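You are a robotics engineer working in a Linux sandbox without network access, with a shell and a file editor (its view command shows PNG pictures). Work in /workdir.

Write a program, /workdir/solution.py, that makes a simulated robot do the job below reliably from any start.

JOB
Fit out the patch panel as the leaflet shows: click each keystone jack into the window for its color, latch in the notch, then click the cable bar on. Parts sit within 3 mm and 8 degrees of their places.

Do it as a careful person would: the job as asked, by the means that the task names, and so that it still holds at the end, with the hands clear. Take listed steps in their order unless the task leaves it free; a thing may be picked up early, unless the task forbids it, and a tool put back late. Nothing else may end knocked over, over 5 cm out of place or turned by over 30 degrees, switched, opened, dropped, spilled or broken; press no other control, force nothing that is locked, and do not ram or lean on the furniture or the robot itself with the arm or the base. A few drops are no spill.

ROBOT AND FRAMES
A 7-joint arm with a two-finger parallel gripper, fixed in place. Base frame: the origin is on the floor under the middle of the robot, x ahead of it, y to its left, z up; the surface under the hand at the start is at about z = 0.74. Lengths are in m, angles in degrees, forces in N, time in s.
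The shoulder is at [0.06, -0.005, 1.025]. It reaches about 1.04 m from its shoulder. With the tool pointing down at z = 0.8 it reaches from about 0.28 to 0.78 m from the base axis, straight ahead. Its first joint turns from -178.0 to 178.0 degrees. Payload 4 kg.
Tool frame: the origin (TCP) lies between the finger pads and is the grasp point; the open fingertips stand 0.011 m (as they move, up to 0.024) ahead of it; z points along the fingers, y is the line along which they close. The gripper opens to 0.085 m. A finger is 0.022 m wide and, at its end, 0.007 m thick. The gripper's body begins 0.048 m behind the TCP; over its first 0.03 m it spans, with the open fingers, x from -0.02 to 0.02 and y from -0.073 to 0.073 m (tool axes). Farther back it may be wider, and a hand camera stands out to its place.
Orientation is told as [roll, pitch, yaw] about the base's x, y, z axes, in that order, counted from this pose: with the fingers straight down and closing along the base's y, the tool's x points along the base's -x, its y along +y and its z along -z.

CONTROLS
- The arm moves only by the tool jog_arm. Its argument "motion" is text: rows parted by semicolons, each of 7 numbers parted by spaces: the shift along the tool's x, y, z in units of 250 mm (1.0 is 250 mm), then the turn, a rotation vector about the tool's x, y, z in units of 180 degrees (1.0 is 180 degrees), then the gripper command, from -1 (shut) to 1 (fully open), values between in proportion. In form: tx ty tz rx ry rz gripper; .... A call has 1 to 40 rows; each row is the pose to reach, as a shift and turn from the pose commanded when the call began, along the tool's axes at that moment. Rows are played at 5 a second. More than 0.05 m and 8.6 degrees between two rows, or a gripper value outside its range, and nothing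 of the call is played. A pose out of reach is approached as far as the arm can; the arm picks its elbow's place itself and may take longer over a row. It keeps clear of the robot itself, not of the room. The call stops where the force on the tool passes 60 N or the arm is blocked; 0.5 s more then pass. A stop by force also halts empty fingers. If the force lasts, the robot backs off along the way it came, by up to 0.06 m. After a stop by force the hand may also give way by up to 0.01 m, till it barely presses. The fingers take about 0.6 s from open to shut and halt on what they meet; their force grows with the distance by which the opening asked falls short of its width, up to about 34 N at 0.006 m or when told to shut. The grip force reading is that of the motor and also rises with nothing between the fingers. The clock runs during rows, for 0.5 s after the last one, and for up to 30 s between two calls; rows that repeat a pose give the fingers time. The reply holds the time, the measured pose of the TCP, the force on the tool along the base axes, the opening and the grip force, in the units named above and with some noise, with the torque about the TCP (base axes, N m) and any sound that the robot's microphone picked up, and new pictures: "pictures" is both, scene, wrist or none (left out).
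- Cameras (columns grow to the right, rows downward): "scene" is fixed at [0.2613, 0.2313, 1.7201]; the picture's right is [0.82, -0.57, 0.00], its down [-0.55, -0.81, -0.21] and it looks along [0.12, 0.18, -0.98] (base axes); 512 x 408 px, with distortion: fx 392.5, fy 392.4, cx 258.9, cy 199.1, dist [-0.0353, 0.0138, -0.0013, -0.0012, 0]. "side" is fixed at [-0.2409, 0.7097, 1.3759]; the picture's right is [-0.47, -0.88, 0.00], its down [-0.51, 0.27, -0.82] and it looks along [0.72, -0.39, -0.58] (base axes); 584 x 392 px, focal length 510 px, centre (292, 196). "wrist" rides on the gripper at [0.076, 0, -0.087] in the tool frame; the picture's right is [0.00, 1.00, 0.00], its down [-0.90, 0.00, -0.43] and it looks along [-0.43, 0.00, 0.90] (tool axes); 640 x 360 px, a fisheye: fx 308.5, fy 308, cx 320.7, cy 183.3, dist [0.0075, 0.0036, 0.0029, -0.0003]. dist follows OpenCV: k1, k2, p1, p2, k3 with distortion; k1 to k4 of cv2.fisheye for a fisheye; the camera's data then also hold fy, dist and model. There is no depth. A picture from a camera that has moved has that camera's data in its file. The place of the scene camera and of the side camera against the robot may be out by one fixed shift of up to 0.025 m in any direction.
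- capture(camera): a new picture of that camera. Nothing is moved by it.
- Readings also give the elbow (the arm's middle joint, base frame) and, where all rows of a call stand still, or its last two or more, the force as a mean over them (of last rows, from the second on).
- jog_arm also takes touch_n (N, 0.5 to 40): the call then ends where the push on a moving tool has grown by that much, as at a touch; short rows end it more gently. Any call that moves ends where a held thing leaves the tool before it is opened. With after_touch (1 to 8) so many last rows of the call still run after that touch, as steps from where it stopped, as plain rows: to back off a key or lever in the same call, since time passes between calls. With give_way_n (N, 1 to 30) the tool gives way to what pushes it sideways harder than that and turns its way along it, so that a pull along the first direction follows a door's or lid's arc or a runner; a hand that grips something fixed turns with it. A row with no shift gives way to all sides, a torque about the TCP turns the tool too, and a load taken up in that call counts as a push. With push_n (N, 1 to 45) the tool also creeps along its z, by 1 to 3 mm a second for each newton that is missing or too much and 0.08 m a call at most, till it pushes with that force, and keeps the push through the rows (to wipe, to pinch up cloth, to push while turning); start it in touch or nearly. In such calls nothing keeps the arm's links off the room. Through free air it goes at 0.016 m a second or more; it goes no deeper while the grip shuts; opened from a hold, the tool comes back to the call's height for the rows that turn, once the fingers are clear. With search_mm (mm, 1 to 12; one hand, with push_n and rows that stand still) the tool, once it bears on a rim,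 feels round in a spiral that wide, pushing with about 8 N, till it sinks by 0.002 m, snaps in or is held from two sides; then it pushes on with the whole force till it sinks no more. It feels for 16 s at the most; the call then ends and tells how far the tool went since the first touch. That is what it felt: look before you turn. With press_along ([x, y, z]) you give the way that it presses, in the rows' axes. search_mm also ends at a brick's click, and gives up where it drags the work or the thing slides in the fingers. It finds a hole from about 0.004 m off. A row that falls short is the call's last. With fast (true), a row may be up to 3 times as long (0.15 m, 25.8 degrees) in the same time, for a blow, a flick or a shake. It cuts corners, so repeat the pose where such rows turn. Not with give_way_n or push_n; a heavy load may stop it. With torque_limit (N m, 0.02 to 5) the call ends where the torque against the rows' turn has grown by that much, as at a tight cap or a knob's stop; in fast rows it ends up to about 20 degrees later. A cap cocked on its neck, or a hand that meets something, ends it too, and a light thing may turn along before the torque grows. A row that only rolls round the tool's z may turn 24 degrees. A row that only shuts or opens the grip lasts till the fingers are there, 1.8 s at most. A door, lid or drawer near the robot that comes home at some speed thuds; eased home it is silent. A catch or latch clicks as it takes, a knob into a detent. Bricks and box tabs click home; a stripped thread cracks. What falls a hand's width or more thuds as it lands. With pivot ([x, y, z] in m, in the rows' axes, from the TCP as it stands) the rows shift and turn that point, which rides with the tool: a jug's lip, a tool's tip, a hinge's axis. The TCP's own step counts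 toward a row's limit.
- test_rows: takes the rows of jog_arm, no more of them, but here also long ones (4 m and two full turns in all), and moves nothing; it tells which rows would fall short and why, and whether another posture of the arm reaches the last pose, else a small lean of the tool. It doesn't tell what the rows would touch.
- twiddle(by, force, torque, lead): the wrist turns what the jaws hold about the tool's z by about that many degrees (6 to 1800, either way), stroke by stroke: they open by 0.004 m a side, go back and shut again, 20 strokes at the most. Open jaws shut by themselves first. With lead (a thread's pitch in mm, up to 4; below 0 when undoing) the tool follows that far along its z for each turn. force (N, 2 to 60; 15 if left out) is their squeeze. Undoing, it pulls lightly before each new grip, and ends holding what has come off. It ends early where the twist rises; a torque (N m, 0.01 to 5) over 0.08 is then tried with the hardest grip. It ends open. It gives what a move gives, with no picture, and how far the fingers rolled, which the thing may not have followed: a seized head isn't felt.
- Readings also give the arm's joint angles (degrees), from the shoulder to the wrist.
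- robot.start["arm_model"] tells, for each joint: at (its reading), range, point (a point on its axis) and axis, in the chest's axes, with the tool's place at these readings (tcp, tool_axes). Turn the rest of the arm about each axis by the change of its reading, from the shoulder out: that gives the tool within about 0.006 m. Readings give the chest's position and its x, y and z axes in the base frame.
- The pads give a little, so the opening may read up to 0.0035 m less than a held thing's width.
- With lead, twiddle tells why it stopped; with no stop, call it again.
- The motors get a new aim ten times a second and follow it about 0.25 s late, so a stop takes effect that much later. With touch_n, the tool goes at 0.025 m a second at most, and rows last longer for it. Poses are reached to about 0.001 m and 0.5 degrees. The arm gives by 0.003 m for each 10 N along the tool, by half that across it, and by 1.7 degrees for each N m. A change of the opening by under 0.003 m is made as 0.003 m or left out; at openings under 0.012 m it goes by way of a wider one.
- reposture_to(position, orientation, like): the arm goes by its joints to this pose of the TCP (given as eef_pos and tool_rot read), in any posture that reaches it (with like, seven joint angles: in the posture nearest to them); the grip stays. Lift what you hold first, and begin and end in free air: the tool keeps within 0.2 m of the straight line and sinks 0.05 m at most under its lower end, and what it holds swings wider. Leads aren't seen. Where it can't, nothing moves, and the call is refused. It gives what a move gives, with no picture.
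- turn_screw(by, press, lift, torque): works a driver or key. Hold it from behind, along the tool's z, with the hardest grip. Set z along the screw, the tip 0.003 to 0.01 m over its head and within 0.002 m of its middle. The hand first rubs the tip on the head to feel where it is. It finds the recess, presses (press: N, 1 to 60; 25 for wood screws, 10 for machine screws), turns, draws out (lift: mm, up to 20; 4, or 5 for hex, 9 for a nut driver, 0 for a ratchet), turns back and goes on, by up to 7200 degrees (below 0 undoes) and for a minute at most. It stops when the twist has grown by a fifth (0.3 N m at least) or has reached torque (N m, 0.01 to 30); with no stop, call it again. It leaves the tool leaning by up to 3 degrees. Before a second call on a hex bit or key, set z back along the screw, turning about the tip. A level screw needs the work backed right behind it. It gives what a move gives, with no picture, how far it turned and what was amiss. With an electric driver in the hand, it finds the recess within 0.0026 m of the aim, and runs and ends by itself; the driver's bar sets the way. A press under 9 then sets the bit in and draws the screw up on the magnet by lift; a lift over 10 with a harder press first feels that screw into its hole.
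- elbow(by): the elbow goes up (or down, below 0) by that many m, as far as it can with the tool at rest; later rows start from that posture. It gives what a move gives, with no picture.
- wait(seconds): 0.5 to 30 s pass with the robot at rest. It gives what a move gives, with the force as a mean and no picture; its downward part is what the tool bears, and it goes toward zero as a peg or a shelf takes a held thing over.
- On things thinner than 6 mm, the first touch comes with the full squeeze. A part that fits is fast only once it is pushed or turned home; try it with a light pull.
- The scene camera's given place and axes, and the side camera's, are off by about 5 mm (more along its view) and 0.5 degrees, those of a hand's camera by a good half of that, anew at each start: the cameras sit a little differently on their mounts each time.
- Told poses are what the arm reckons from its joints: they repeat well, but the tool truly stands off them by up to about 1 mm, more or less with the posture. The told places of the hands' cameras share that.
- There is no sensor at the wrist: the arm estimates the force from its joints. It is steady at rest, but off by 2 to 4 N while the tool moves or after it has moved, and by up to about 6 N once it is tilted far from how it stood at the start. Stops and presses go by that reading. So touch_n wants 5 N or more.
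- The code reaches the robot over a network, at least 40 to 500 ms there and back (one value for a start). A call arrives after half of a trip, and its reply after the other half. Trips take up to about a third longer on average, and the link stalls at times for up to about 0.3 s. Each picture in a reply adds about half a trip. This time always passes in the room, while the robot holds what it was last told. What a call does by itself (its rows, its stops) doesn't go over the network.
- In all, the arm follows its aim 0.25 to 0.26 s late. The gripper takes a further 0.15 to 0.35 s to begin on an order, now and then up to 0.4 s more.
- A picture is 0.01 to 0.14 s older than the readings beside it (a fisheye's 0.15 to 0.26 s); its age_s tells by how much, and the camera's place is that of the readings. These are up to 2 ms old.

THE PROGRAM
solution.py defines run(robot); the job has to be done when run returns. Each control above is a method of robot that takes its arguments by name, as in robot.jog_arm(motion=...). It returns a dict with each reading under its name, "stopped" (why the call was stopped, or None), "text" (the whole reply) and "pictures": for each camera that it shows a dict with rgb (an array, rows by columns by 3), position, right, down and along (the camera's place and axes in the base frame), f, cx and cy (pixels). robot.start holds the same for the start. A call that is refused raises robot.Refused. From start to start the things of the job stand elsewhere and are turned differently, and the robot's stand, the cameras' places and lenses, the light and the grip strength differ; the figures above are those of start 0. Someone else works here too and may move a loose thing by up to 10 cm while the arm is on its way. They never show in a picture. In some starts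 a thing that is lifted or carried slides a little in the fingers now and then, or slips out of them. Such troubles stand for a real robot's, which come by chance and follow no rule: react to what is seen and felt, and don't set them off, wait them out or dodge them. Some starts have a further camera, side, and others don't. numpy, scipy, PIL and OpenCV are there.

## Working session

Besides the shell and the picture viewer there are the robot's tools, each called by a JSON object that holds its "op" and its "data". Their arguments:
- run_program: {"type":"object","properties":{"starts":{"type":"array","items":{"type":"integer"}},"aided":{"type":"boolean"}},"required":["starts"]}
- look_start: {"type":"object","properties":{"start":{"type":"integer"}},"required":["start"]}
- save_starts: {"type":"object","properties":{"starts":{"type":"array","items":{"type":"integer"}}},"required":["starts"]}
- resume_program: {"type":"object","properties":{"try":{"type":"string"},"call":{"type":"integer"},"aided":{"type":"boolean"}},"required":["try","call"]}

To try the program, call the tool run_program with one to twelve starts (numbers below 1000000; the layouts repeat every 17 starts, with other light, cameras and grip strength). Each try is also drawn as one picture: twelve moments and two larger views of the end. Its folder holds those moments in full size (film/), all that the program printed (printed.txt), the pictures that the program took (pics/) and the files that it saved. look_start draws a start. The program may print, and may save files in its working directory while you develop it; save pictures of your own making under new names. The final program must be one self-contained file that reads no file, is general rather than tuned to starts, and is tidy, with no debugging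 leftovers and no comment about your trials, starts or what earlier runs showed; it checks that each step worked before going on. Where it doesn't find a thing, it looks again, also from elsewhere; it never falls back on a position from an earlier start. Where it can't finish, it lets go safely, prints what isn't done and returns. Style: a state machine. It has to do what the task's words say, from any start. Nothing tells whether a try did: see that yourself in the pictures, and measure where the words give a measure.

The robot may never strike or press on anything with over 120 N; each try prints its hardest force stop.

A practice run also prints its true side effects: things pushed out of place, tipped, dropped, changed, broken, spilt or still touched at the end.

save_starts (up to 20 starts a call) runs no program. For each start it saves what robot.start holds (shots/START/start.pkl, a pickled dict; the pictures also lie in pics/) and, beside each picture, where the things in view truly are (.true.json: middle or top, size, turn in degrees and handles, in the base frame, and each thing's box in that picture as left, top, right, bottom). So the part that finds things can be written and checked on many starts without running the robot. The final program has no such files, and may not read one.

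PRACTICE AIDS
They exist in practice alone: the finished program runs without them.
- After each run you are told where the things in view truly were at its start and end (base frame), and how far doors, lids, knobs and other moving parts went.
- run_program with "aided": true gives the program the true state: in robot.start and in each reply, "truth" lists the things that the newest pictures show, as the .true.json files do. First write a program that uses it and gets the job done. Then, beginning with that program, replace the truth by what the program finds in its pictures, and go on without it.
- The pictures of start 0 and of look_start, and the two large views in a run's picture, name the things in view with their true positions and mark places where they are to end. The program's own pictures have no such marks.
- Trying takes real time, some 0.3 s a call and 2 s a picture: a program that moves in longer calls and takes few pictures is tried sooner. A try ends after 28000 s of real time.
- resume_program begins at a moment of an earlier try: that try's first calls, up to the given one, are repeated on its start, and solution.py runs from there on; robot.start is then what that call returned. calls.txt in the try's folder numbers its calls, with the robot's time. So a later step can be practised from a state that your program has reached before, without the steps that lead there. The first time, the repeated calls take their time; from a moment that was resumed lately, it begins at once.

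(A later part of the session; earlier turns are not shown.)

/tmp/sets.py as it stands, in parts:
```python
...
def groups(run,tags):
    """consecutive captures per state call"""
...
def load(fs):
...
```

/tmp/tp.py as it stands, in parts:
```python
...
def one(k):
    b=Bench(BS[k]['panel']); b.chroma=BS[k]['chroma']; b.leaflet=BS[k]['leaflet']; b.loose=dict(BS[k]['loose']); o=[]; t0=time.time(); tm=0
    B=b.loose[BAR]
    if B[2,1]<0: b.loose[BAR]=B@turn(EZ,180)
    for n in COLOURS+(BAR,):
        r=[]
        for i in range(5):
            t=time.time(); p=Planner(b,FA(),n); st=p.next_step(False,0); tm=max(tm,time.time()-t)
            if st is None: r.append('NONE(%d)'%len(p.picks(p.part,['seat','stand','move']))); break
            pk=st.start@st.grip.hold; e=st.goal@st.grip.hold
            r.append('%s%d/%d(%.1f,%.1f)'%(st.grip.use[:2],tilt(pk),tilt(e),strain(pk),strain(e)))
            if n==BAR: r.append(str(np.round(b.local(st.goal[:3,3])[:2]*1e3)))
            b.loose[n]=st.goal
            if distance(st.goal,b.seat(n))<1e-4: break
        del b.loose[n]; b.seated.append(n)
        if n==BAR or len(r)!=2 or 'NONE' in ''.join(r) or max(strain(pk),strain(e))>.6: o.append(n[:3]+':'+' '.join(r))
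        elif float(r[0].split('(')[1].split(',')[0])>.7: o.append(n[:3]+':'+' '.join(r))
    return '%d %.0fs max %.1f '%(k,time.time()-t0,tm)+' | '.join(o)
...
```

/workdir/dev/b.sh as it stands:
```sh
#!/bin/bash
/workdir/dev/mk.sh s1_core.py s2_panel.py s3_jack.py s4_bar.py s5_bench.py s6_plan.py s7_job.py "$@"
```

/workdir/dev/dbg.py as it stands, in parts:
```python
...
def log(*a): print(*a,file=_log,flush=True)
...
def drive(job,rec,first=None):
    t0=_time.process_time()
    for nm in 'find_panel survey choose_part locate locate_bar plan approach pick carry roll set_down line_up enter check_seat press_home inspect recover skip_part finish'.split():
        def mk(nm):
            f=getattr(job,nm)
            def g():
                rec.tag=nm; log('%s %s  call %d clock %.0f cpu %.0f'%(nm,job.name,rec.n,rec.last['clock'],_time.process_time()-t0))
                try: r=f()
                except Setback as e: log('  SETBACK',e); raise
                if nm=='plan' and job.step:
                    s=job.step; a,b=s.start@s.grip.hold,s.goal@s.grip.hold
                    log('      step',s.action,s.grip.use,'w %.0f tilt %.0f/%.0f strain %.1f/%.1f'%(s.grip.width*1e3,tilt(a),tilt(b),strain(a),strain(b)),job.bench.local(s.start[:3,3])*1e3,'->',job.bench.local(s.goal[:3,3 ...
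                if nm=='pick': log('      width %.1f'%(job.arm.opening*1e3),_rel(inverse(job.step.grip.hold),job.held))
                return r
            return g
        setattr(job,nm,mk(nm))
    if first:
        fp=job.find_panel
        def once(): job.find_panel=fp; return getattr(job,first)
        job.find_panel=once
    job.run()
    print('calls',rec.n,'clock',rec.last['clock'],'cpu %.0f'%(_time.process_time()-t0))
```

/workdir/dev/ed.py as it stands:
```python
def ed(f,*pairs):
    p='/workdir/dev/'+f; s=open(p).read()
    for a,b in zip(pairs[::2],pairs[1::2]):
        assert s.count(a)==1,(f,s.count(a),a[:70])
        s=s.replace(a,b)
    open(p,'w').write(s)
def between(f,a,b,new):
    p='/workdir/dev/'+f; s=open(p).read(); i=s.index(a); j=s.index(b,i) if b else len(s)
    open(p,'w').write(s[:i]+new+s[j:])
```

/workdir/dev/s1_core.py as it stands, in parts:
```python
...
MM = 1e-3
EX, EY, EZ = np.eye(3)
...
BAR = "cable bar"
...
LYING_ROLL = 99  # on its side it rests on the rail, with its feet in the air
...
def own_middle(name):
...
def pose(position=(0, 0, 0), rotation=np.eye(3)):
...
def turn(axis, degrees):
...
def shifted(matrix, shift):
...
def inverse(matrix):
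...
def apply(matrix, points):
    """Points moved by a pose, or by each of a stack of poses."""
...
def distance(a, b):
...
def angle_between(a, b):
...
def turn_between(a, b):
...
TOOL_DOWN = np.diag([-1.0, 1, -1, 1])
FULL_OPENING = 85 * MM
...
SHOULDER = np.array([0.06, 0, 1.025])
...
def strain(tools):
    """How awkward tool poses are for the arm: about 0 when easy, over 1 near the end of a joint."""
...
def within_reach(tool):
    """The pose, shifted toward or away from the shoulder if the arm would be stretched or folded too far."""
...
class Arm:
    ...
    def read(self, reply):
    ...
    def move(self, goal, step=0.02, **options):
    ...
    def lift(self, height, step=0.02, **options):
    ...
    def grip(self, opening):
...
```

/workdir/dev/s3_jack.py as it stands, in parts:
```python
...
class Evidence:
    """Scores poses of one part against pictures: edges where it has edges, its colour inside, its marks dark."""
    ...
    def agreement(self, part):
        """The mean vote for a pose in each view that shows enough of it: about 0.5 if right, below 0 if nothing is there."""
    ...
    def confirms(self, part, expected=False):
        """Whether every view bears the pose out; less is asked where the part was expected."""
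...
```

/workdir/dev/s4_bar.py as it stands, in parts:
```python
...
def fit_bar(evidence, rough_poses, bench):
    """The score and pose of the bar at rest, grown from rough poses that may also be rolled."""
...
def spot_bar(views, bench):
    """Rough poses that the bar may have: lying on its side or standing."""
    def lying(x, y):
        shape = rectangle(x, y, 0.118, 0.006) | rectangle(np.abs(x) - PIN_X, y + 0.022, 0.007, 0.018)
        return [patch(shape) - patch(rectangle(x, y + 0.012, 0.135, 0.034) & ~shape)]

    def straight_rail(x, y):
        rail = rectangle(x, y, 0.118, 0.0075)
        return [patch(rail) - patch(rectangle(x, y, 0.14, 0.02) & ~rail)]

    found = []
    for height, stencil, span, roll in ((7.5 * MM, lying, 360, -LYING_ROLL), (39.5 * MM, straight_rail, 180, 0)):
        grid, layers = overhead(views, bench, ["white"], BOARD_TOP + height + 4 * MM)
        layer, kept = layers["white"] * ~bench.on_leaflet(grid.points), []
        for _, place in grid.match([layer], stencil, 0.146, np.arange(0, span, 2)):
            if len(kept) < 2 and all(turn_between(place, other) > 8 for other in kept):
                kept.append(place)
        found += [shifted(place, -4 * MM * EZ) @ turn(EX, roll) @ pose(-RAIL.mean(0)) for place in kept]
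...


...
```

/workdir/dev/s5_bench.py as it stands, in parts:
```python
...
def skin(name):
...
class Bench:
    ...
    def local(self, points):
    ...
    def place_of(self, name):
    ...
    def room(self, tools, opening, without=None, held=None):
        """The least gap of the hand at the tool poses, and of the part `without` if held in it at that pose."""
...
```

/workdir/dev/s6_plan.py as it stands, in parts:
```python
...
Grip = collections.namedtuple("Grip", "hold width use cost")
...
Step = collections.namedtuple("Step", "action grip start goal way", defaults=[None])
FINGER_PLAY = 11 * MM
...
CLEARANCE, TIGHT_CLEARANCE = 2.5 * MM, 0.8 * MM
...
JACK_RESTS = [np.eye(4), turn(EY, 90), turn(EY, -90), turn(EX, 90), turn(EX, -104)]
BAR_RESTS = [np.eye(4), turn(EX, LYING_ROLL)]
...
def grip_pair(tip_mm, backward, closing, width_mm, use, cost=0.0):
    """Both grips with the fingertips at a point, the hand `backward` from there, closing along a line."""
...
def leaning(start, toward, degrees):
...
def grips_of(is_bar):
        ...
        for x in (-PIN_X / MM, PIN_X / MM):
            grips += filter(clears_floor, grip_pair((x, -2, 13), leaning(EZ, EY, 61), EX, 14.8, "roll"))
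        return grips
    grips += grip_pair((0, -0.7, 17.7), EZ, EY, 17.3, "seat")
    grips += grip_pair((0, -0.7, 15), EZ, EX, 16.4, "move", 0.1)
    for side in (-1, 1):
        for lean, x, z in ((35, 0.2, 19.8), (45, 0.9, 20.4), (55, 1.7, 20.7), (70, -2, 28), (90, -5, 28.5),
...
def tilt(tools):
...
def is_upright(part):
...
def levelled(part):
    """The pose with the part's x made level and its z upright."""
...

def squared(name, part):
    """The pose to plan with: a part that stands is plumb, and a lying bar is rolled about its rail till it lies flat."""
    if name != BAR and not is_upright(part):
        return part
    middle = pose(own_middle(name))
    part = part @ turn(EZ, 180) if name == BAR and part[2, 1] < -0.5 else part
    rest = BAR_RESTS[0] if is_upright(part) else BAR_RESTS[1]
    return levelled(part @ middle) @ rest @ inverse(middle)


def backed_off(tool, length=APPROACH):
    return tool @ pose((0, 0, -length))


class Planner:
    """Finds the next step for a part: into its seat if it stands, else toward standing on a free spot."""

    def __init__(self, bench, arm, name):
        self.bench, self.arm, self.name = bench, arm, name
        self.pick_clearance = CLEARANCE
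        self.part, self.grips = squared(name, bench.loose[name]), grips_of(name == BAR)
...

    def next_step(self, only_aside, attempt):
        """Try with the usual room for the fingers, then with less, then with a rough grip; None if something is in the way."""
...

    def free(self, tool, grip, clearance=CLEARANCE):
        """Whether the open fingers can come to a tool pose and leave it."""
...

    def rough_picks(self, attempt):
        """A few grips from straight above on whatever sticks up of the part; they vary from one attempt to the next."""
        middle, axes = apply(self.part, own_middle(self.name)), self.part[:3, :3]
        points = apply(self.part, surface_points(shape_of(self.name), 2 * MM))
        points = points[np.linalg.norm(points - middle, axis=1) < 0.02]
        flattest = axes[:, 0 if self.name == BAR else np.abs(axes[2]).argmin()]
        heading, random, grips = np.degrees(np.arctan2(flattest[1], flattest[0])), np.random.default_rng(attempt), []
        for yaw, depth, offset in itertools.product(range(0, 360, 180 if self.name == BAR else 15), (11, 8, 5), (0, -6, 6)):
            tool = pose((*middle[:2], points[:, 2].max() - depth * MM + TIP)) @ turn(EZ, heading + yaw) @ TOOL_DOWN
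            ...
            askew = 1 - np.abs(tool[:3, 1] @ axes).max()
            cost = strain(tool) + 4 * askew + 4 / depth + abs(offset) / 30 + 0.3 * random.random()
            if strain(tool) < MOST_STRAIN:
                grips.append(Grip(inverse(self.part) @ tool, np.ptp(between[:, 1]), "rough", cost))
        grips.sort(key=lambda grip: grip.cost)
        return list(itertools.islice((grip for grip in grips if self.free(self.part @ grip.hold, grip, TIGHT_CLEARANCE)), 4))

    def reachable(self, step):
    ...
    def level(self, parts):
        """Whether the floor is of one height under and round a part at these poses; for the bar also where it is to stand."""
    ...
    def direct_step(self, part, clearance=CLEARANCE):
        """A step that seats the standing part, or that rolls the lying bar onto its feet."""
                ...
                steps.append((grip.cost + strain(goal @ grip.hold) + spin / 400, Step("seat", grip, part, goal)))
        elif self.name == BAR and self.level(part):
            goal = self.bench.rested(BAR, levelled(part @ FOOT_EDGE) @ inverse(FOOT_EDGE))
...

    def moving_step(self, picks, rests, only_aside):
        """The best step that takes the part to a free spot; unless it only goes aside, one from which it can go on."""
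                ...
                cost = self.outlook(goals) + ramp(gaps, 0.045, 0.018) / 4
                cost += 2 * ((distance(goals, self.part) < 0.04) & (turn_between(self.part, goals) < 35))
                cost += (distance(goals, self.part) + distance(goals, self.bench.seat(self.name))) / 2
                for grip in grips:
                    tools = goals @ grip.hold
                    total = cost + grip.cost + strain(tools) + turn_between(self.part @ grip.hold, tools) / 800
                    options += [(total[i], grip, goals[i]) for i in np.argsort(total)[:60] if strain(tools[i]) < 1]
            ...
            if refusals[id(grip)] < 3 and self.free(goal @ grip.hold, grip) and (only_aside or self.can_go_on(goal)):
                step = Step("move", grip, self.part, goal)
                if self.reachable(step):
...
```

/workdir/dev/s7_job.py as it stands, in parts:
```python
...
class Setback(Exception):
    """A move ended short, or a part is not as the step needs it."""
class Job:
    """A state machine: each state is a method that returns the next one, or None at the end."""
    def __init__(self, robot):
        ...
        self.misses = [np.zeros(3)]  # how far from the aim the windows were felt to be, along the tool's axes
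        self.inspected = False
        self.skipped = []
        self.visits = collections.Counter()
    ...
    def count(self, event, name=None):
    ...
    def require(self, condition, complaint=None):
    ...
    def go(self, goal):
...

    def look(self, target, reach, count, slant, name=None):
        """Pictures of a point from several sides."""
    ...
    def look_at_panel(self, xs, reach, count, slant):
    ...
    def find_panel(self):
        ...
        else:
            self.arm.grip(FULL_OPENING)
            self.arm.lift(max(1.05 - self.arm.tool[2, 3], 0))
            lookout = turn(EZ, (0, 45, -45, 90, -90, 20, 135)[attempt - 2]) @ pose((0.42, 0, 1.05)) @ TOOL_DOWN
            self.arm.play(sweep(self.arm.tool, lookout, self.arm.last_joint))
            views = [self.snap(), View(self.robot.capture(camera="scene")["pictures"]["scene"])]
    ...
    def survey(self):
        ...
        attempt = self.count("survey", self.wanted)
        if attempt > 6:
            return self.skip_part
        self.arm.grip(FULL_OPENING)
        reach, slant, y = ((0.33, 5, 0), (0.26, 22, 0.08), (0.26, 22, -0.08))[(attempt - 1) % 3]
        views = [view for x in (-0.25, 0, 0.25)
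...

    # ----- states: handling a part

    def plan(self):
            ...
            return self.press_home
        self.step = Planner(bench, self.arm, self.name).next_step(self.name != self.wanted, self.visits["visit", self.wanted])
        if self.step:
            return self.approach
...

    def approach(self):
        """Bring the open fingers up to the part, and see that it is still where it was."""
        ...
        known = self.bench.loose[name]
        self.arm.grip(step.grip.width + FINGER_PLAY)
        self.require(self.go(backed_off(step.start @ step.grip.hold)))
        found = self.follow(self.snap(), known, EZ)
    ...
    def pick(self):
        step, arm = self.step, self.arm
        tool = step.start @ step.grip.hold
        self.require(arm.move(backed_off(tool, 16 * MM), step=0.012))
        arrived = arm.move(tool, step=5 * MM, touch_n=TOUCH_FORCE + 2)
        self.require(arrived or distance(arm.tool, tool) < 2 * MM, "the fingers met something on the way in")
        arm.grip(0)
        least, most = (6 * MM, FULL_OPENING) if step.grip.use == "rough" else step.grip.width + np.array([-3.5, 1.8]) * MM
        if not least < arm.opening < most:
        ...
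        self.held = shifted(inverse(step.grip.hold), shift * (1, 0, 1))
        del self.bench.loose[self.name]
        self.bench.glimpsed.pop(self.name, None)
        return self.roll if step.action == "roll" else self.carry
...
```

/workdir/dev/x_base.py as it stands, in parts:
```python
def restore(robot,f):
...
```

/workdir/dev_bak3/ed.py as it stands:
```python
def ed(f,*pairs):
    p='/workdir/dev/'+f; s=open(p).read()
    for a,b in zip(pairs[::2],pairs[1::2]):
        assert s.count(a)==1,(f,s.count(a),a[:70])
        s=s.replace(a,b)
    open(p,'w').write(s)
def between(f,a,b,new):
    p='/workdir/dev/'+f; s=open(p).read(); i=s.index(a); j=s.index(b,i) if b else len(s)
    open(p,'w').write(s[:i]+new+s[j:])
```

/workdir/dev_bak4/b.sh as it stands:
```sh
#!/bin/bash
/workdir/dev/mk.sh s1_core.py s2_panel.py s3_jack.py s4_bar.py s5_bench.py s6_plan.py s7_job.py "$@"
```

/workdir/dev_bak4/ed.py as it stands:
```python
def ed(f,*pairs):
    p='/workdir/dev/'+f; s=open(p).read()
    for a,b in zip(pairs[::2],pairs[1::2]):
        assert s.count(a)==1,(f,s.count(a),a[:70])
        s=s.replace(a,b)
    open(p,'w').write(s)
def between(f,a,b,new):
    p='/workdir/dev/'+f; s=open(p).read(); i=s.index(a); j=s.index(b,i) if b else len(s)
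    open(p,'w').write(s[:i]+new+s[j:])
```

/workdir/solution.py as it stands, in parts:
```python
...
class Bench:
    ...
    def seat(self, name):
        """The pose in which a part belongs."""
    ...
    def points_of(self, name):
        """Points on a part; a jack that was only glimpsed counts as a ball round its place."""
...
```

```bash
cd /workdir/dev && python - <<'E'
from ed import *
ed('s7_job.py',
'''    def look(self, target''','''    def set_fingers(self, opening):
        """Open or shut the empty fingers, rising first till they have room to swing."""
        arm = self.arm
        if abs(arm.opening - opening) > 2 * MM:
            for rise in (0, 0.02, 0.04, 0.07):
                tool = shifted(arm.tool, EZ * rise)
                if min(self.bench.room([tool], width) for width in np.linspace(arm.opening, opening, 5)) > 8 * MM:
                    break
            if rise:
                arm.move(within_reach(tool))
        arm.grip(opening)

    def look(self, target''',
'''            return self.skip_part
        self.arm.grip(FULL_OPENING)
        reach''','''            return self.skip_part
        self.set_fingers(FULL_OPENING)
        reach''',
'''        self.arm.grip(FULL_OPENING)
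        views = self.look(place''','''        self.set_fingers(FULL_OPENING)
        views = self.look(place''',
'''        self.arm.grip(step.grip.width + FINGER_PLAY)
''','''        self.set_fingers(step.grip.width + FINGER_PLAY)
''',
'''        arm.grip(0)
        for x in''','''        self.set_fingers(0)
        for x in''',
'''        self.arm.grip(FULL_OPENING)
        views = self.look_at_panel((-0.05''','''        self.set_fingers(FULL_OPENING)
        views = self.look_at_panel((-0.05''',
'''            self.arm.grip(FULL_OPENING)
            self.arm.lift(max(1.05 - self.arm.tool[2, 3], 0))
''','''            self.arm.lift(max(1.05 - self.arm.tool[2, 3], 0))
            self.arm.grip(FULL_OPENING)
''',
'if attempt > 6:','if attempt > 9:',
'''        self.inspected = False
''','''        self.fumbles = 0      # picks that have failed in a row
        self.inspected = False
''',
'''        self.step = Planner(bench, self.arm, self.name).next_step(self.name != self.wanted, self.visits["visit", self.wanted])
''','''        planner = Planner(bench, self.arm, self.name, seed=self.visits["visit", self.wanted])
        self.step = planner.next_step(only_aside=self.name != self.wanted, rough_first=self.fumbles % 3 == 2)
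''',
'''        tool = step.start @ step.grip.hold
        self.require(arm.move(backed_off(tool, 16''','''        tool = step.start @ step.grip.hold
        self.fumbles += 1
        self.require(arm.move(backed_off(tool, 16''',
'''        del self.bench.loose[self.name]
        self.bench.glimpsed.pop''','''        self.fumbles = 0
        del self.bench.loose[self.name]
        self.bench.glimpsed.pop''')
between('s7_job.py','''        self.arm.grip(FULL_OPENING)
        rough = bench.loose[BAR]''','''    # ----- states: handling''','''        self.set_fingers(FULL_OPENING)
        rough = bench.loose[BAR]
        views = [view for x in (-0.08, 0.08) for view in self.look(apply(rough, (x, 0, 0.022)), 0.2, 2, 25, BAR)]
        if not views:
            return self.survey
        evidence = Evidence(BAR, views, bench, bench.place_of(BAR))
        bar = fit_bar(evidence, [rough], bench)[1]
        if min(evidence.agreement(bar), default=0) < 0.2:
            bar = fit_bar(evidence, [bar] + spot_bar(views, bench), bench)[1]
        if not evidence.confirms(bar):
            return self.survey
        bench.loose[BAR] = bar
        return self.plan

''')
ed('s6_plan.py',
'''            grips += filter(clears_floor, grip_pair((x, -2, 13), leaning(EZ, EY, 61), EX, 14.8, "roll"))
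''','''            grips += filter(clears_floor, grip_pair((x, -2, 13), leaning(EZ, EY, 61), EX, 14.8, "roll"))
            for lean in (61, 80, 120, 140):
                back = leaning(EZ, EY, lean)
                grips += grip_pair((x, 0, 14) - 2 * back, back, EX, 14.8, "move", 2.0)
''',
'''    def __init__(self, bench, arm, name):
        self.bench, self.arm, self.name = bench, arm, name
''','''    def __init__(self, bench, arm, name, seed):
        self.bench, self.arm, self.name = bench, arm, name
        self.random = np.random.default_rng(seed)
''',
'''    def rough_picks(self, attempt):
        """A few grips from straight above on whatever sticks up of the part; they vary from one attempt to the next."""
        middle, axes = apply(self.part, own_middle(self.name)), self.part[:3, :3]
        points = apply(self.part, ''','''    def rough_step(self):
        """A step that takes the part aside as it lies, gripped from straight above by whatever sticks up of it."""
        part = self.bench.loose[self.name]
        middle, axes = apply(part, own_middle(self.name)), part[:3, :3]
        points = apply(part, ''',
'''        heading, random, grips = np.degrees(np.arctan2(flattest[1], flattest[0])), np.random.default_rng(attempt), []
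''','''        heading, grips = np.degrees(np.arctan2(flattest[1], flattest[0])), []
''','0.3 * random.random()','0.3 * self.random.random()',
'Grip(inverse(self.part) @ tool, np.ptp','Grip(inverse(part) @ tool, np.ptp',
'''        return list(itertools.islice((grip for grip in grips if self.free(self.part @ grip.hold, grip, TIGHT_CLEARANCE)), 4))
''','''        picks = itertools.islice((grip for grip in grips if self.free(part @ grip.hold, grip, TIGHT_CLEARANCE)), 4)
        return self.moving_step(part, list(picks), [pose(rotation=axes)], only_aside=True)
''',
'def moving_step(self, picks, rests, only_aside):','def moving_step(self, part, picks, rests, only_aside):',
'''                cost += 2 * ((distance(goals, self.part) < 0.04) & (turn_between(self.part, goals) < 35))
                cost += (distance(goals, self.part) + ''','''                cost += 2 * ((distance(goals, part) < 0.04) & (turn_between(part, goals) < 35))
                cost += (distance(goals, part) + ''',
'turn_between(self.part @ grip.hold, tools)','turn_between(part @ grip.hold, tools)',
'Step("move", grip, self.part, goal)','Step("move", grip, part, goal)')
between('s6_plan.py','    def next_step(','    def free(','''    def next_step(self, only_aside, rough_first):
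        """Try with the usual room for the fingers, then with less, then roughly; None if something is in the way."""
        rests = BAR_RESTS if self.name == BAR else JACK_RESTS
        step = self.rough_step() if rough_first else None
        for self.pick_clearance in (CLEARANCE, TIGHT_CLEARANCE):
            picks = self.picks(self.part, ["seat", "stand", "move"])
            step = step or (None if only_aside else self.direct_step(self.part))
            step = step or self.moving_step(self.part, picks, rests, only_aside)
            if step:
                return step
        return None if self.moving_step(self.part, picks, rests, only_aside=True) else self.rough_step()

''')
between('s6_plan.py','def squared(','def backed_off(','''def squared(name, part):
    """The pose to plan with: a standing jack is plumb, and the bar is rolled about its rail till it rests flat.

    The bar fits both ways round, so its y is made to point up, or toward the robot if it lies on its back.
    """
    middle, roll = pose(own_middle(name)), 0
    if name != BAR and not is_upright(part):
        return part
    if name == BAR:
        roll = min(0, LYING_ROLL, 180, key=lambda rest: abs(angle_between(part[:3, 2], EZ) - rest))
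        if roll and part[:3, 1] @ (SHOULDER - part[:3, 3] if roll == 180 else EZ) < 0:
            part = part @ turn(EZ, 180)
    return levelled(part @ middle) @ turn(EX, roll) @ inverse(middle)


''')
ed('s6_plan.py','elif self.name == BAR and self.level(part):','elif self.name == BAR and part[2, 1] > 0.5 and self.level(part):')
ed('s4_bar.py','"""Rough poses that the bar may have: lying on its side or standing."""','"""Rough poses that the bar may have: lying on its side, standing, or lying on its back."""',
'''    for height, stencil, span, roll in ((7.5 * MM, lying, 360, -LYING_ROLL), (39.5 * MM, straight_rail, 180, 0)):
''','''    for height, stencil, span, roll in ((7.5 * MM, lying, 360, -LYING_ROLL), (39.5 * MM, straight_rail, 180, 0),
                                        (4.5 * MM, straight_rail, 180, 180)):
''')
E
sed -i 's/Planner(b,FA(),n)/Planner(b,FA(),n,0)/; s/next_step(False,0)/next_step(False,False)/' /tmp/tp.py /tmp/mc.py
cat > /tmp/t5.py <<'E'
exec(open('/tmp/sets.py').read())
class FA:
    tool=pose((.4,.2,1))@TOOL_DOWN; last_joint=0
    def can_play(s,p): return True
for run,lo,hi in (('032_start40',1119,1260),('032_start36',1000,1076)):
  for t,n,c,fs,_ in groups(run,('survey','locate_bar')):
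    if not lo<=c<=hi: continue
    vs,b,st=load(fs); tr=[v.truth['cable bar'] for v in vs if 'cable bar' in v.truth][0]; b.loose.pop(BAR,None); t0=time.time()
    e=Evidence(BAR,vs,b,np.array(tr['centre'])); s,B=fit_bar(e,spot_bar(vs,b),b)
    o=''
    if t=='locate_bar':
        b.loose[BAR]=B; stp=Planner(b,FA(),BAR,0).next_step(False,False); o=stp and (stp.action,stp.grip.width,tilt(stp.start@stp.grip.hold),tilt(stp.goal@stp.grip.hold),stp.goal[2,2])
    print(run,t,c,'%.2f'%s,(apply(B,(0,0,.022))-tr['centre'])*1e3,round(angle_between(B[:3,2],EZ)),tr['tilt'],np.round(e.agreement(B),2),o,'%.0fs'%(time.time()-t0),flush=True)
E
OMP_NUM_THREADS=1 python /tmp/t5.py
```

```text
032_start40 survey 1119 0.30 [ 0.7436 -1.5889 -0.1951] 180 180 [0.15 0.21 0.31 0.24 0.1 ]  11s
032_start40 locate_bar 1132 0.49 [ 0.615  -0.4509  1.4882] 178 180 [0.27 0.21 0.23 0.34] ('move', 0.0148, np.float64(40.00000000000001), np.float64(40.999999999999986), np.float64(-0.15643446504023079)) 8s
032_start40 survey 1141 0.38 [ 0.4871 -0.8718 -0.3375] 180 180 [0.2  0.17 0.31 0.31 0.33 0.06]  10s
032_start40 locate_bar 1154 0.53 [ 0.1521 -0.1594  1.0806] 179 180 [0.19 0.27 0.34 0.24] ('move', 0.0148, np.float64(40.00000000000001), np.float64(40.999999999999986), np.float64(-0.15643446504023079)) 8s
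032_start40 survey 1163 0.21 [ 0.7128 -1.8615  0.0963] 179 180 [0.22 0.25 0.26 0.02]  10s
032_start40 locate_bar 1176 0.56 [ 0.2888 -0.3915  1.0273] 180 180 [0.17 0.28 0.35 0.28] ('move', 0.0148, np.float64(39.99999999999999), np.float64(40.999999999999986), np.float64(-0.15643446504023079)) 8s
032_start40 survey 1185 0.21 [ 1.0212 -1.1802 -0.1912] 180 180 [0.16 0.14 0.3  0.12]  10s
032_start40 locate_bar 1198 0.50 [ 0.7483 -1.243   0.0099] 179 180 [0.31 0.22 0.32 0.17] ('move', 0.0148, np.float64(40.00000000000001), np.float64(40.999999999999986), np.float64(-0.15643446504023079)) 8s
032_start40 survey 1207 0.38 [ 0.5292 -0.7429 -0.02  ] 180 180 [0.21 0.22 0.31 0.31 0.33 0.03]  9s
032_start40 locate_bar 1220 0.56 [ 0.4932 -0.3773  0.9067] 180 180 [0.18 0.29 0.35 0.26] ('move', 0.0148, np.float64(40.00000000000001), np.float64(40.999999999999986), np.float64(-0.15643446504023079)) 8s
032_start40 survey 1229 0.22 [ 0.0944 -0.9523  0.3356] 180 180 [0.35 0.26 0.26 0.06]  9s
032_start40 locate_bar 1242 0.55 [ 0.469  -0.2887  0.9211] 179 180 [0.17 0.29 0.34 0.26] ('move', 0.0148, np.float64(40.00000000000001), np.float64(40.999999999999986), np.float64(-0.15643446504023079)) 8s
032_start36 locate_bar 1000 0.38 [ 0.5268 -0.319   0.2007] 90 98 [0.23 0.16 0.24 0.11] ('move', 0.012, np.float64(20.057746587023775), np.float64(20.057746587023775), np.float64(-0.15643446504023079)) 9s
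032_start36 survey 1009 0.12 [-3.1606 -9.7782  0.7281] 97 98 [0.12 0.04 0.07 0.   0.16]  12s
032_start36 locate_bar 1022 0.41 [ 1.3893 -0.4706  0.6325] 90 98 [0.22 0.2  0.24 0.14] ('move', 0.0148, np.float64(38.00000000000001), np.float64(61.0), np.float64(0.9999999999999999)) 11s
032_start36 survey 1031 0.09 [-5.9755 -5.0602  0.1093] 99 98 [-0.01  0.    0.07  0.16  0.06 -0.08]  10s
032_start36 locate_bar 1044 0.45 [0.352  0.374  0.2026] 89 98 [0.27 0.15 0.21 0.17] ('move', 0.0148, np.float64(38.00000000000001), np.float64(61.0), np.float64(0.9999999999999999)) 11s
032_start36 survey 1053 0.24 [ 0.6411 -1.0685 -0.6989] 91 98 [0.13 0.3  0.15 0.1 ]  11s
032_start36 locate_bar 1066 0.36 [ 1.0761 -4.1175  1.9734] 81 98 [0.23 0.09 0.27 0.1 ] ('move', 0.0148, np.float64(38.00000000000001), np.float64(61.0), np.float64(0.9999999999999999)) 11s
```

```bash
cd /workdir/dev && cat > x_bar.py <<'E'

MOST_VISITS=400
_carry=Job.carry; rng=np.random.default_rng(1); N=14
def carry(self):
    arm,b,name=self.arm,self.bench,self.name
    if self.visits['drop',name]>=N or (self.step.action!='seat' and rng.random()<.6): return _carry(self)
    self.count('drop',name); self.visits['survey',name]=0
    arm.move(within_reach(shifted(arm.tool,.015*EZ)),step=.008)
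    part=self.step.goal.copy(); mid=apply(part,own_middle(name))
    if self.step.action!='seat': part=b.panel@levelled(np.eye(4))@turn(EZ,180*(strain(b.panel@turn(EZ,180)@turn(EX,99)@inverse(self.held))<strain(b.panel@turn(EX,99)@inverse(self.held))))@turn(EX,99); mid=apply(part,own_middle(name))
    at=(rng.uniform(-90,90),rng.normal()*28,0)
    to=apply(b.panel,np.array(at)*MM); part=pose(to)@turn(EZ,rng.normal()*15)@pose(-mid)@part
    pts=apply(part,skin(name)); top=b.panel[2,3]+0.0203
    part=shifted(part,EZ*(top-pts[:,2].min()+rng.uniform(3,20)*MM))
    self.go(part@inverse(self.held)); arm.grip(self.step.grip.width+.008); arm.grip(0)
    r=self.robot._r.jog_arm(motion='0 0 0 0 0 0 -1',pictures='wrist')
    t=[t for t in r.get('truth',[]) if t['name'].startswith(name)]
    log('DROP',name,self.step.action,np.round(at),'->',(b.local(np.array(t[0]['centre']))*1e3,t[0].get('tilt')) if t else None)
    raise Setback('dropped on purpose')
Job.carry=carry
def run(robot):
    job,rec=restore(robot,'/workdir/runs/032_start40/c1111.pkl'); job.inspected=True
    drive(job,rec,'pick')
E
./b.sh dbg.py x_base.py x_bar.py
```

```text
(no output)
```

{"op": "resume_program", "data": {"try": "032_start40", "call": 1124, "aided": true}}

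```text
start 40: the program ran to its end; ended at 4464 s after 835 calls; force stops 0; side effects: none; picture: runs/033_start40/film.png
truly, at the start (base frame, m): blue keystone middle [0.327, 0.58, 0.756], turned -18.0 degrees; orange keystone middle [0.194, 0.432, 0.754], turned -135.0 degrees; green keystone middle [0.397, 0.257, 0.756], turned -60.0 degrees; white keystone middle [0.107, 0.533, 0.756], turned -104.0 degrees; red keystone middle [0.16, 0.545, 0.756], turned 2.0 degrees; yellow keystone middle [0.355, 0.553, 0.756], turned 53.0 degrees; purple keystone middle [0.183, 0.758, 0.756], turned 162.0 degrees; pink keystone middle [0.431, 0.354, 0.756], turned -41.0 degrees; cable bar middle [0.457, 0.531, 0.755], turned 128.0 degrees; patch panel middle [0.29, 0.544, 0.759], turned -45.0 degrees; panel kit board middle [0.279, 0.534, 0.748], turned -45.0 degrees
truly, at the end (base frame, m): blue keystone middle [0.232, 0.605, 0.766], turned -44.0 degrees; orange keystone middle [0.249, 0.588, 0.766], turned -44.0 degrees; green keystone middle [0.265, 0.571, 0.766], turned -45.0 degrees; white keystone middle [0.282, 0.554, 0.766], turned -45.0 degrees; red keystone middle [0.299, 0.537, 0.766], turned -45.0 degrees; yellow keystone middle [0.316, 0.52, 0.766], turned -45.0 degrees; purple keystone middle [0.333, 0.503, 0.766], turned -45.0 degrees; pink keystone middle [0.35, 0.486, 0.766], turned -45.0 degrees; cable bar middle [0.29, 0.544, 0.781], turned 135.0 degrees; patch panel middle [0.29, 0.544, 0.759], turned -45.0 degrees; panel kit board middle [0.279, 0.534, 0.748], turned -45.0 degrees; panel leaflet middle [0.543, 0.719, 0.873], turned -35.0 degrees
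cable bar: dropped on purpose
cable bar: dropped on purpose
cable bar: dropped on purpose
cable bar: dropped on purpose
cable bar: dropped on purpose
cable bar: dropped on purpose
cable bar: dropped on purpose
cable bar: dropped on purpose
cable bar: dropped on purpose
cable bar: stopped in row 3: the held thing left the tool; the commanded pose is now the measured one
cable bar: dropped on purpose
cable bar: the fingers closed to 0.0 mm
cable bar: stopped in row 1: the held thing left the tool; the commanded pose is now the measured one
cable bar: stopped in row 3: the held thing left the tool; the commanded pose is now the measured one
cable bar: dropped on purpose
cable bar: dropped on purpose
cable bar: dropped on purpose
cable bar: dropped on purpose
All eight jacks and the cable bar are clicked in.
calls 821 clock 4464.3 cpu 267
```

```bash
cd /workdir && python dev/seq.py 033_start40 | sed 's/DROP/\n   DROP/g' | cut -c1-400; grep -n "closed to 0.0" -B22 -A75 runs/033_start40/log.txt | grep -v "locate\|^[0-9]*-set_down" | cut -c1-190
```

```text
033_start40 
   DROP(([1,28,17]),3) 
  cable bar@7: recover L survey L se12/0/0 
   DROP(([-36,12,27]),8) recover L survey L survey L se12/0/0 
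   DROP(([-40,-28,5]),104) recover L survey L mo12/9/9 L ro15/38/61 roll L se12/0/0 
   DROP(([212,-11,11]),0) recover L survey L se12/0/0 
   DROP(([201,-10,11]),0) recover L survey L se12/0/0 
   DROP(([-39,35,11]),0) recover L survey L se12/0/0 
   DROP(([41,28,1]),108) recover L survey L mo15/19/19 
   DROP(([7,84,-1]),98) recover L survey L mo12/9/9 
   DROP(([78,41,3]),80) recover L survey L mo15/38/61 [!carry: stopped in row 3: the held thing left the too] recover L survey L mo15/19/19 
   DROP(([75,47,2]),81) recover L survey L mo15/38/61 [!pick: the fingers closed to 0.0 mm] recover L mo15/38/61 [!carry: stopped in row 1: the held thing left the too] recover L survey L mo15/38/61 [!carry: stopped in row 3: the held thing left the too] recover L survey L mo15/19/19 
   DROP(([-65,54,-1]),98) recover L survey L mo15/38/61 L se12/0/0 
   DROP(([54,-12,11]),0) recover L survey L se12/0/0 
   DROP(([63,-1,11]),0) recover L survey L mo12/32/32 L se12/0/0 
   DROP(([23,6,22]),90) recover L survey L survey L survey L survey L mo15/19/19 L ro15/38/61 roll L se12/0/0 E *25 finish
215-      confirms cable bar [0.31]
216-pick cable bar  call 401 clock 3475 cpu 134
217-   [403] {'touch_n': 8} [194.51  57.32  20.61] F [0.4, 2.3, 0.4] w 0.0255  []
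218-      width 14.7 [ 0.   -0.05  0.76] mm [0. 0. 0.] deg
219-carry cable bar  call 404 clock 3481 cpu 134
220-   [407] {} [178.37   5.42  75.71] F [0.38, 1.79, 0.01] w 0.0231  ["out of reach, approached as far as the arm can: row 1 (row 1: the arm can't take that pose from this posture; short by
221-DROP cable bar move [ 63. -19.   0.] -> (array([75.99, 47.16,  2.01]), 81)
222-  SETBACK dropped on purpose
223-recover cable bar  call 408 clock 3489 cpu 134
226-survey cable bar  call 409 clock 3491 cpu 134
229-      confirms cable bar [0.28 0.29 0.29 0.36]
230-plan cable bar  call 431 clock 3544 cpu 142
231-      step move move w 15 tilt 38/61 strain 0.3/0.4 [81.12 68.29 10.98] -> [180. -15. -11.]
232-approach cable bar  call 432 clock 3544 cpu 143
233-      follow cable bar [ 1.23 -0.23  0.2 ] mm [-0.01  0.31  0.03] deg
234-      confirms cable bar [0.36]
235-pick cable bar  call 436 clock 3558 cpu 144
236-   [438] {'touch_n': 8} [-34.03  58.08  26.71] F [-0.1, -1.7, 1.3] w 0.0255  []
237:  SETBACK the fingers closed to 0.0 mm
238-recover cable bar  call 441 clock 3567 cpu 144
241-      confirms cable bar [0.34 0.28 0.28 0.39]
242-plan cable bar  call 451 clock 3590 cpu 146
243-      step move move w 15 tilt 38/61 strain 0.3/0.4 [82.31 69.7  10.75] -> [180. -15. -11.]
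244-approach cable bar  call 452 clock 3590 cpu 146
245-      follow cable bar [ 0.55 -0.21  0.47] mm [ 0.   -0.05  0.11] deg
246-      confirms cable bar [0.37]
247-pick cable bar  call 456 clock 3604 cpu 147
248-   [458] {'touch_n': 8} [-30.92  59.92  25.61] F [1.8, -1.1, -0.6] w 0.0259  []
249-      width 13.6 [ 0.   -0.61  0.43] mm [0. 0. 0.] deg
250-carry cable bar  call 459 clock 3609 cpu 147
251-   [461] {} [-30.92  59.77  45.11] F [2.0, -0.2, -1.9] w 0.0 stopped in row 1: the held thing left the tool; the commande []
252-  SETBACK stopped in row 1: the held thing left the tool; the commanded pose is now the measured one
253-recover cable bar  call 461 clock 3612 cpu 147
256-survey cable bar  call 462 clock 3614 cpu 147
259-      confirms cable bar [0.29 0.31 0.37 0.29]
260-plan cable bar  call 484 clock 3664 cpu 156
261-      step move move w 15 tilt 38/61 strain 0.3/0.4 [85.61 71.74 10.1 ] -> [180. -15. -11.]
262-approach cable bar  call 485 clock 3664 cpu 157
263-      follow cable bar [0.73 0.01 0.7 ] mm [ 0.   -0.4   0.09] deg
264-      confirms cable bar [0.33]
265-pick cable bar  call 488 clock 3675 cpu 157
266-   [490] {'touch_n': 8} [-27.67  55.96  25.31] F [0.4, -1.0, -0.6] w 0.0262  []
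267-      width 13.3 [ 0.   -1.23 -0.59] mm [0. 0. 0.] deg
268-carry cable bar  call 491 clock 3680 cpu 158
269-   [492] {} [-27.31  56.03  40.11] F [1.0, -0.3, -1.9] w 0.0 stopped in row 3: the held thing left the tool; the commande []
270-  SETBACK stopped in row 3: the held thing left the tool; the commanded pose is now the measured one
271-recover cable bar  call 492 clock 3682 cpu 158
274-survey cable bar  call 493 clock 3683 cpu 158
277-      confirms cable bar [0.32 0.34 0.37 0.21]
278-plan cable bar  call 515 clock 3737 cpu 168
279-      step move move w 15 tilt 19/19 strain 0.0/0.1 [88.65 78.35  1.81] -> [185.47 -15.     1.78]
280-approach cable bar  call 516 clock 3737 cpu 170
281-      follow cable bar [-1.04  0.    0.  ] mm [ 0.   -0.19 -0.  ] deg
282-      confirms cable bar [0.32]
283-pick cable bar  call 519 clock 3747 cpu 170
284-   [521] {'touch_n': 8} [198.04  48.27  20.51] F [1.3, 0.0, 0.8] w 0.0259  []
285-      width 14.7 [ 0.   -0.29 -0.22] mm [0. 0. 0.] deg
286-carry cable bar  call 522 clock 3753 cpu 170
287-DROP cable bar move [-63.  17.   0.] -> (array([-65.43,  54.27,  -1.99]), 98)
288-  SETBACK dropped on purpose
289-recover cable bar  call 526 clock 3761 cpu 170
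292-survey cable bar  call 527 clock 3763 cpu 170
295-      confirms cable bar [0.35 0.34 0.24 0.35]
296-plan cable bar  call 549 clock 3817 cpu 180
297-      step move move w 15 tilt 38/61 strain 0.1/0.4 [-65.59  75.72   1.87] -> [180. -15. -11.]
298-approach cable bar  call 550 clock 3817 cpu 181
299-      follow cable bar [-0.21 -0.1   0.4 ] mm [ 0.   -0.13 -0.  ] deg
300-      confirms cable bar [0.19]
301-pick cable bar  call 554 clock 3832 cpu 181
302-   [556] {'touch_n': 8} [-175.45   43.97   17.11] F [-1.3, -1.1, 0.5] w 0.0255  []
303-      width 14.7 [ 0.   -0.52  0.52] mm [0. 0. 0.] deg
304-carry cable bar  call 557 clock 3837 cpu 181
306-   [560] {'touch_n': 5} [227.89  86.31  15.01] F [3.5, -1.5, 2.6] w 0.0147 stopped in row 5: the force on the tool changed by as much a []
309-      confirms cable bar [0.38 0.39 0.4  0.39]
310-plan cable bar  call 571 clock 3873 cpu 189
311-      step seat seat w 12 tilt 0/0 strain 0.0/0.0 [171.67 -13.9  -11.09] -> [0. 0. 0.]
312-approach cable bar  call 572 clock 3873 cpu 189
```

```bash
cd /workdir/dev && python - <<'E'
from ed import *
ed('s6_plan.py',
'grips += grip_pair((x, 0, 14) - 2 * back, back, EX, 14.8, "move", 2.0)','grips += grip_pair((x, 0, 14) - 2 * back, back, EX, 14.8, "haul")',
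'''        return None if self.moving_step(self.part, picks, rests, only_aside=True) else self.rough_step()
''','''        if self.moving_step(self.part, picks, rests, only_aside=True):
            return None
        return self.name == BAR and self.hauling_step(only_aside) or self.rough_step()
''',
'''    def rough_step(self):''','''    def hauling_step(self, only_aside):
        """A step that takes the bar by one leg, for when its rail can't be gripped."""
        part = self.bench.loose[BAR]
        part = part @ turn(EZ, 180) if part[:3, 0] @ self.part[:3, 0] < 0 else part
        part = self.part if self.level(self.part) else part
        return self.moving_step(part, self.picks(part, ["haul"]), BAR_RESTS, only_aside)

    def rough_step(self):''')
E
OMP_NUM_THREADS=1 python /tmp/t5.py | grep locate_bar | cut -c1-200; OMP_NUM_THREADS=1 python /tmp/tp.py | sed 's/.*cab:/cab:/'
```

```text
032_start40 locate_bar 1132 0.49 [ 0.615  -0.4509  1.4882] 178 180 [0.27 0.21 0.23 0.34] ('move', 0.0148, np.float64(40.00000000000001), np.float64(40.999999999999986), np.float64(-0.15643446504023079
032_start40 locate_bar 1154 0.53 [ 0.1521 -0.1594  1.0806] 179 180 [0.19 0.27 0.34 0.24] ('move', 0.0148, np.float64(40.00000000000001), np.float64(40.999999999999986), np.float64(-0.15643446504023079
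032_start40 locate_bar 1176 0.56 [ 0.2888 -0.3915  1.0273] 180 180 [0.17 0.28 0.35 0.28] ('move', 0.0148, np.float64(39.99999999999999), np.float64(40.999999999999986), np.float64(-0.15643446504023079
032_start40 locate_bar 1198 0.50 [ 0.7483 -1.243   0.0099] 179 180 [0.31 0.22 0.32 0.17] ('move', 0.0148, np.float64(40.00000000000001), np.float64(40.999999999999986), np.float64(-0.15643446504023079
032_start40 locate_bar 1220 0.56 [ 0.4932 -0.3773  0.9067] 180 180 [0.18 0.29 0.35 0.26] ('move', 0.0148, np.float64(40.00000000000001), np.float64(40.999999999999986), np.float64(-0.15643446504023079
032_start40 locate_bar 1242 0.55 [ 0.469  -0.2887  0.9211] 179 180 [0.17 0.29 0.34 0.26] ('move', 0.0148, np.float64(40.00000000000001), np.float64(40.999999999999986), np.float64(-0.15643446504023079
032_start36 locate_bar 1000 0.38 [ 0.5268 -0.319   0.2007] 90 98 [0.23 0.16 0.24 0.11] ('move', 0.012, np.float64(20.057746587023775), np.float64(20.057746587023775), np.float64(-0.15643446504023079))
032_start36 locate_bar 1022 0.41 [ 1.3893 -0.4706  0.6325] 90 98 [0.22 0.2  0.24 0.14] None 20s
032_start36 locate_bar 1044 0.45 [0.352  0.374  0.2026] 89 98 [0.27 0.15 0.21 0.17] None 19s
032_start36 locate_bar 1066 0.36 [ 1.0761 -4.1175  1.9734] 81 98 [0.23 0.09 0.27 0.1 ] ('move', 0.0148, np.float64(38.00000000000001), np.float64(61.0), np.float64(0.9999999999999999)) 23s
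cab:mo8/8(0.0,0.0) [185. -15.] ro38/61(0.0,1.0) [177. -15.] se0/0(0.0,0.0) [0. 0.]
cab:mo8/8(0.0,0.0) [245. -15.] ro38/61(0.0,0.7) [237. -15.] se0/0(0.0,0.0) [-0.  0.]
cab:se0/0(0.4,0.0) [ 0. -0.]
cab:se0/0(0.0,0.0) [0. 0.]
cab:mo0/0(0.0,0.0) [185. -15.] ro38/61(0.3,0.4) [177. -15.] se0/0(0.0,0.0) [0. 0.]
cab:mo0/0(0.3,0.0) [215. -15.] ro38/61(0.3,0.5) [207. -15.] se0/0(0.0,0.0) [0. 0.]
cab:mo0/0(0.3,0.0) [185. -15.] ro38/61(0.0,0.9) [177. -15.] se0/0(0.0,0.0) [0. 0.]
cab:se0/0(0.0,0.0) [ 0. -0.]
cab:mo8/8(0.0,0.0) [185. -15.] ro38/61(0.0,0.9) [177. -15.] se0/0(0.0,0.0) [0. 0.]
cab:mo8/8(0.1,0.0) [185. -15.] ro38/61(0.0,0.6) [177. -15.] se0/0(0.0,0.0) [ 0. -0.]
cab:mo8/8(0.0,0.0) [185. -15.] ro38/61(0.0,0.9) [177. -15.] se0/0(0.0,0.0) [0. 0.]
cab:mo0/0(0.5,0.0) [185. -15.] ro38/61(1.6,0.6) [177. -15.] se0/0(0.0,0.0) [-0.  0.]
cab:se0/0(0.1,0.0) [ 0. -0.]
cab:mo8/8(0.0,0.0) [185. -15.] ro38/61(0.4,0.4) [177. -15.] se0/0(0.0,0.0) [0. 0.]
cab:se0/0(0.2,0.0) [-0.  0.]
cab:mo8/8(0.0,0.0) [215. -15.] ro38/61(0.0,0.6) [207. -15.] se0/0(0.0,0.0) [ 0. -0.]
cab:mo0/0(0.2,0.0) [245. -15.] ro38/61(0.1,0.5) [237. -15.] se0/0(0.0,0.0) [0. 0.]
```

```bash
cd /workdir/dev && python - <<'E'
from ed import *
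ed('s6_plan.py',
'''        if self.moving_step(self.part, picks, rests, only_aside=True):
            return None
        return self.name == BAR and self.hauling_step(only_aside) or self.rough_step()
''','''        step = self.hauling_step(only_aside) if self.name == BAR else None
        return step if step or self.moving_step(self.part, picks, rests, only_aside=True) else self.rough_step()
''')
between('s7_job.py','''        planner = Planner(bench''','''    def approach(self)''','''        planner = Planner(bench, self.arm, self.name, seed=self.visits["visit", self.wanted])
        self.step = planner.next_step(only_aside=self.name != self.wanted, rough_first=self.fumbles % 3 == 2)
        return self.approach if self.step else self.make_room

    def make_room(self):
        """Move away one of the parts nearest to the wanted one or to its seat, or else the wanted one itself."""
        bench, wanted = self.bench, self.wanted
        if wanted not in bench.loose:
            return self.choose_part
        ends = cKDTree(np.concatenate([bench.points_of(wanted), apply(bench.seat(wanted), skin(wanted))]))
        gaps = {name: ends.query(bench.points_of(name))[0].min() + 0.02 * self.visits["aside", name]
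                for name in ORDER if name not in bench.seated + [wanted] and bench.place_of(name) is not None}
        if min(gaps.values(), default=1) < 0.09:
            self.name = min(gaps, key=gaps.get)
            self.count("aside", self.name)
            return self.locate
        self.name = wanted
        planner = Planner(bench, self.arm, wanted, seed=self.visits["visit", wanted])
        self.step = planner.next_step(only_aside=True, rough_first=False)
        return self.approach if self.step else self.survey

''')
ed('dbg.py',"plan approach pick","plan make_room approach pick","if nm=='plan' and job.step:","if nm in('plan','make_room') and job.step:")
E
OMP_NUM_THREADS=1 python /tmp/t5.py | grep "36 locate_bar" | cut -c1-200; ./b.sh dbg.py; python -m pyflakes ../solution.py 2>&1 | head; awk 'length>120' s[1-7]*.py | wc -l
```

```text
032_start36 locate_bar 1000 0.38 [ 0.5268 -0.319   0.2007] 90 98 [0.23 0.16 0.24 0.11] ('move', 0.012, np.float64(20.057746587023775), np.float64(20.057746587023775), np.float64(-0.15643446504023079))
032_start36 locate_bar 1022 0.41 [ 1.3893 -0.4706  0.6325] 90 98 [0.22 0.2  0.24 0.14] ('move', 0.0148, np.float64(38.00000000000001), np.float64(61.0), np.float64(0.9999999999999999)) 17s
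032_start36 locate_bar 1044 0.45 [0.352  0.374  0.2026] 89 98 [0.27 0.15 0.21 0.17] ('move', 0.0148, np.float64(38.00000000000001), np.float64(61.0), np.float64(0.9999999999999999)) 17s
032_start36 locate_bar 1066 0.36 [ 1.0761 -4.1175  1.9734] 81 98 [0.23 0.09 0.27 0.1 ] ('move', 0.0148, np.float64(38.00000000000001), np.float64(61.0), np.float64(0.9999999999999999)) 16s
python3.13: No module named pyflakes
18
```

```bash
cd /workdir/dev && awk 'length>120{print FILENAME":"FNR": "length": "$0}' s[1-7]*.py; cat > /tmp/unused.py <<'E'
import ast,re,collections
s=open('/workdir/dev/all.tmp').read(); t=ast.parse(s)
names=[]
for n in ast.walk(t):
    if isinstance(n,(ast.FunctionDef,ast.ClassDef)): names.append(n.name)
for n in t.body:
    if isinstance(n,ast.Assign):
        names+=[x.id for tg in n.targets for x in ast.walk(tg) if isinstance(x,ast.Name)]
    if isinstance(n,(ast.Import,ast.ImportFrom)): names+=[a.asname or a.name for a in n.names]
for n in names:
    if len(re.findall(r'\b'+n+r'\b',s))<2: print('unused',n)
for f in ast.walk(t):
    if isinstance(f,ast.FunctionDef):
        st=collections.Counter(x.id for x in ast.walk(f) if isinstance(x,ast.Name) and isinstance(x.ctx,ast.Load))
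        for x in ast.walk(f):
            if isinstance(x,ast.Name) and isinstance(x.ctx,ast.Store) and not st[x.id] and x.id!='_': print('local',f.name,x.id)
        for a in f.args.args:
            if not st[a.arg] and a.arg!='self': print('arg',f.name,a.arg)
E
cat s[1-7]*.py > all.tmp; python /tmp/unused.py
```

```text
s2_panel.py:126: 121:             normals *= np.sign(np.sum((view.project(apply(moved, points + bright * MM)) - pixels) * normals, 1))[:, None]
s3_jack.py:134: 125:         """The mean vote for a pose in each view that shows enough of it: about 0.5 if right, below 0 if nothing is there."""
s3_jack.py:158: 123:                 guesses = [self.improve(part, stage, spread * share, rounds, bonus) for _, part in ranked(guesses)[:count]]
s4_bar.py:16: 125:     guesses = [rough @ pivot @ turn(EX, roll) @ inverse(pivot) @ pose((0, 0, 0.02)) @ turn(axis, pitch) @ pose((0, 0, -0.02))
s4_bar.py:116: 121:         peaks = np.argwhere((blob == cv2.dilate(blob, np.ones((15, 15)))) & (blob > (0.07 if name == "white" else 0.15)))
s5_bench.py:97: 123:         """Points on all that the hand might hit. Until the leaflet is found, all room behind the board counts as taken."""
s5_bench.py:159: 122:                 apart = np.minimum(apart, [angle_between(sight, sight[best]) / 55, turn_between(tools[best], tools) / 90])
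s5_bench.py:161: 131:         nearer_first = not chosen or abs(posture(chosen[0])[3] - posture(tool)[3]) < abs(posture(chosen[-1])[3] - posture(tool)[3])
s6_plan.py:9: 121: # action: seat, roll or move; start, goal: the part's poses when it is taken and let go; way: the tool's poses in a roll.
s6_plan.py:47: 126:                 grips += grip_pair((x, 0, 39.5) - 6 * back, back, leaning(EZ, -EY, askew), 12, "move", cost + abs(askew) / 25)
s6_plan.py:160: 124:         for yaw, depth, offset in itertools.product(range(0, 360, 180 if self.name == BAR else 15), (11, 8, 5), (0, -6, 6)):
s6_plan.py:179: 126:         """Whether the floor is of one height under and round a part at these poses; for the bar also where it is to stand."""
s6_plan.py:190: 121:             for grip, half_turn in itertools.product(self.picks(part, ["seat"]), (0, 180) if self.name == BAR else (0,)):
s6_plan.py:228: 129:                 rolled = [goals @ FOOT_EDGE @ turn(EX, -angle) @ inverse(FOOT_EDGE) @ grip.hold for angle in (0, 50, LYING_ROLL)]
s6_plan.py:241: 123:             grips = [grip for grip in picks if tilt(rest @ grip.hold) < MOST_TILT and abs((rest @ grip.hold)[2, 1]) < 0.24]
s7_job.py:335: 122:         least, most = (6 * MM, FULL_OPENING) if step.grip.use == "rough" else step.grip.width + np.array([-3.5, 1.8]) * MM
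s7_job.py:384: 128:         self.held = inverse(arm.tool) @ shifted(expected, slide * np.interp(np.linalg.norm(slide), (2 * MM, 4 * MM), (0.25, 1)))
s7_job.py:434: 122:         self.require(self.has_latched() or found is not None and distance(found, seat) < 2.5 * MM, "it isn't in its seat")
```

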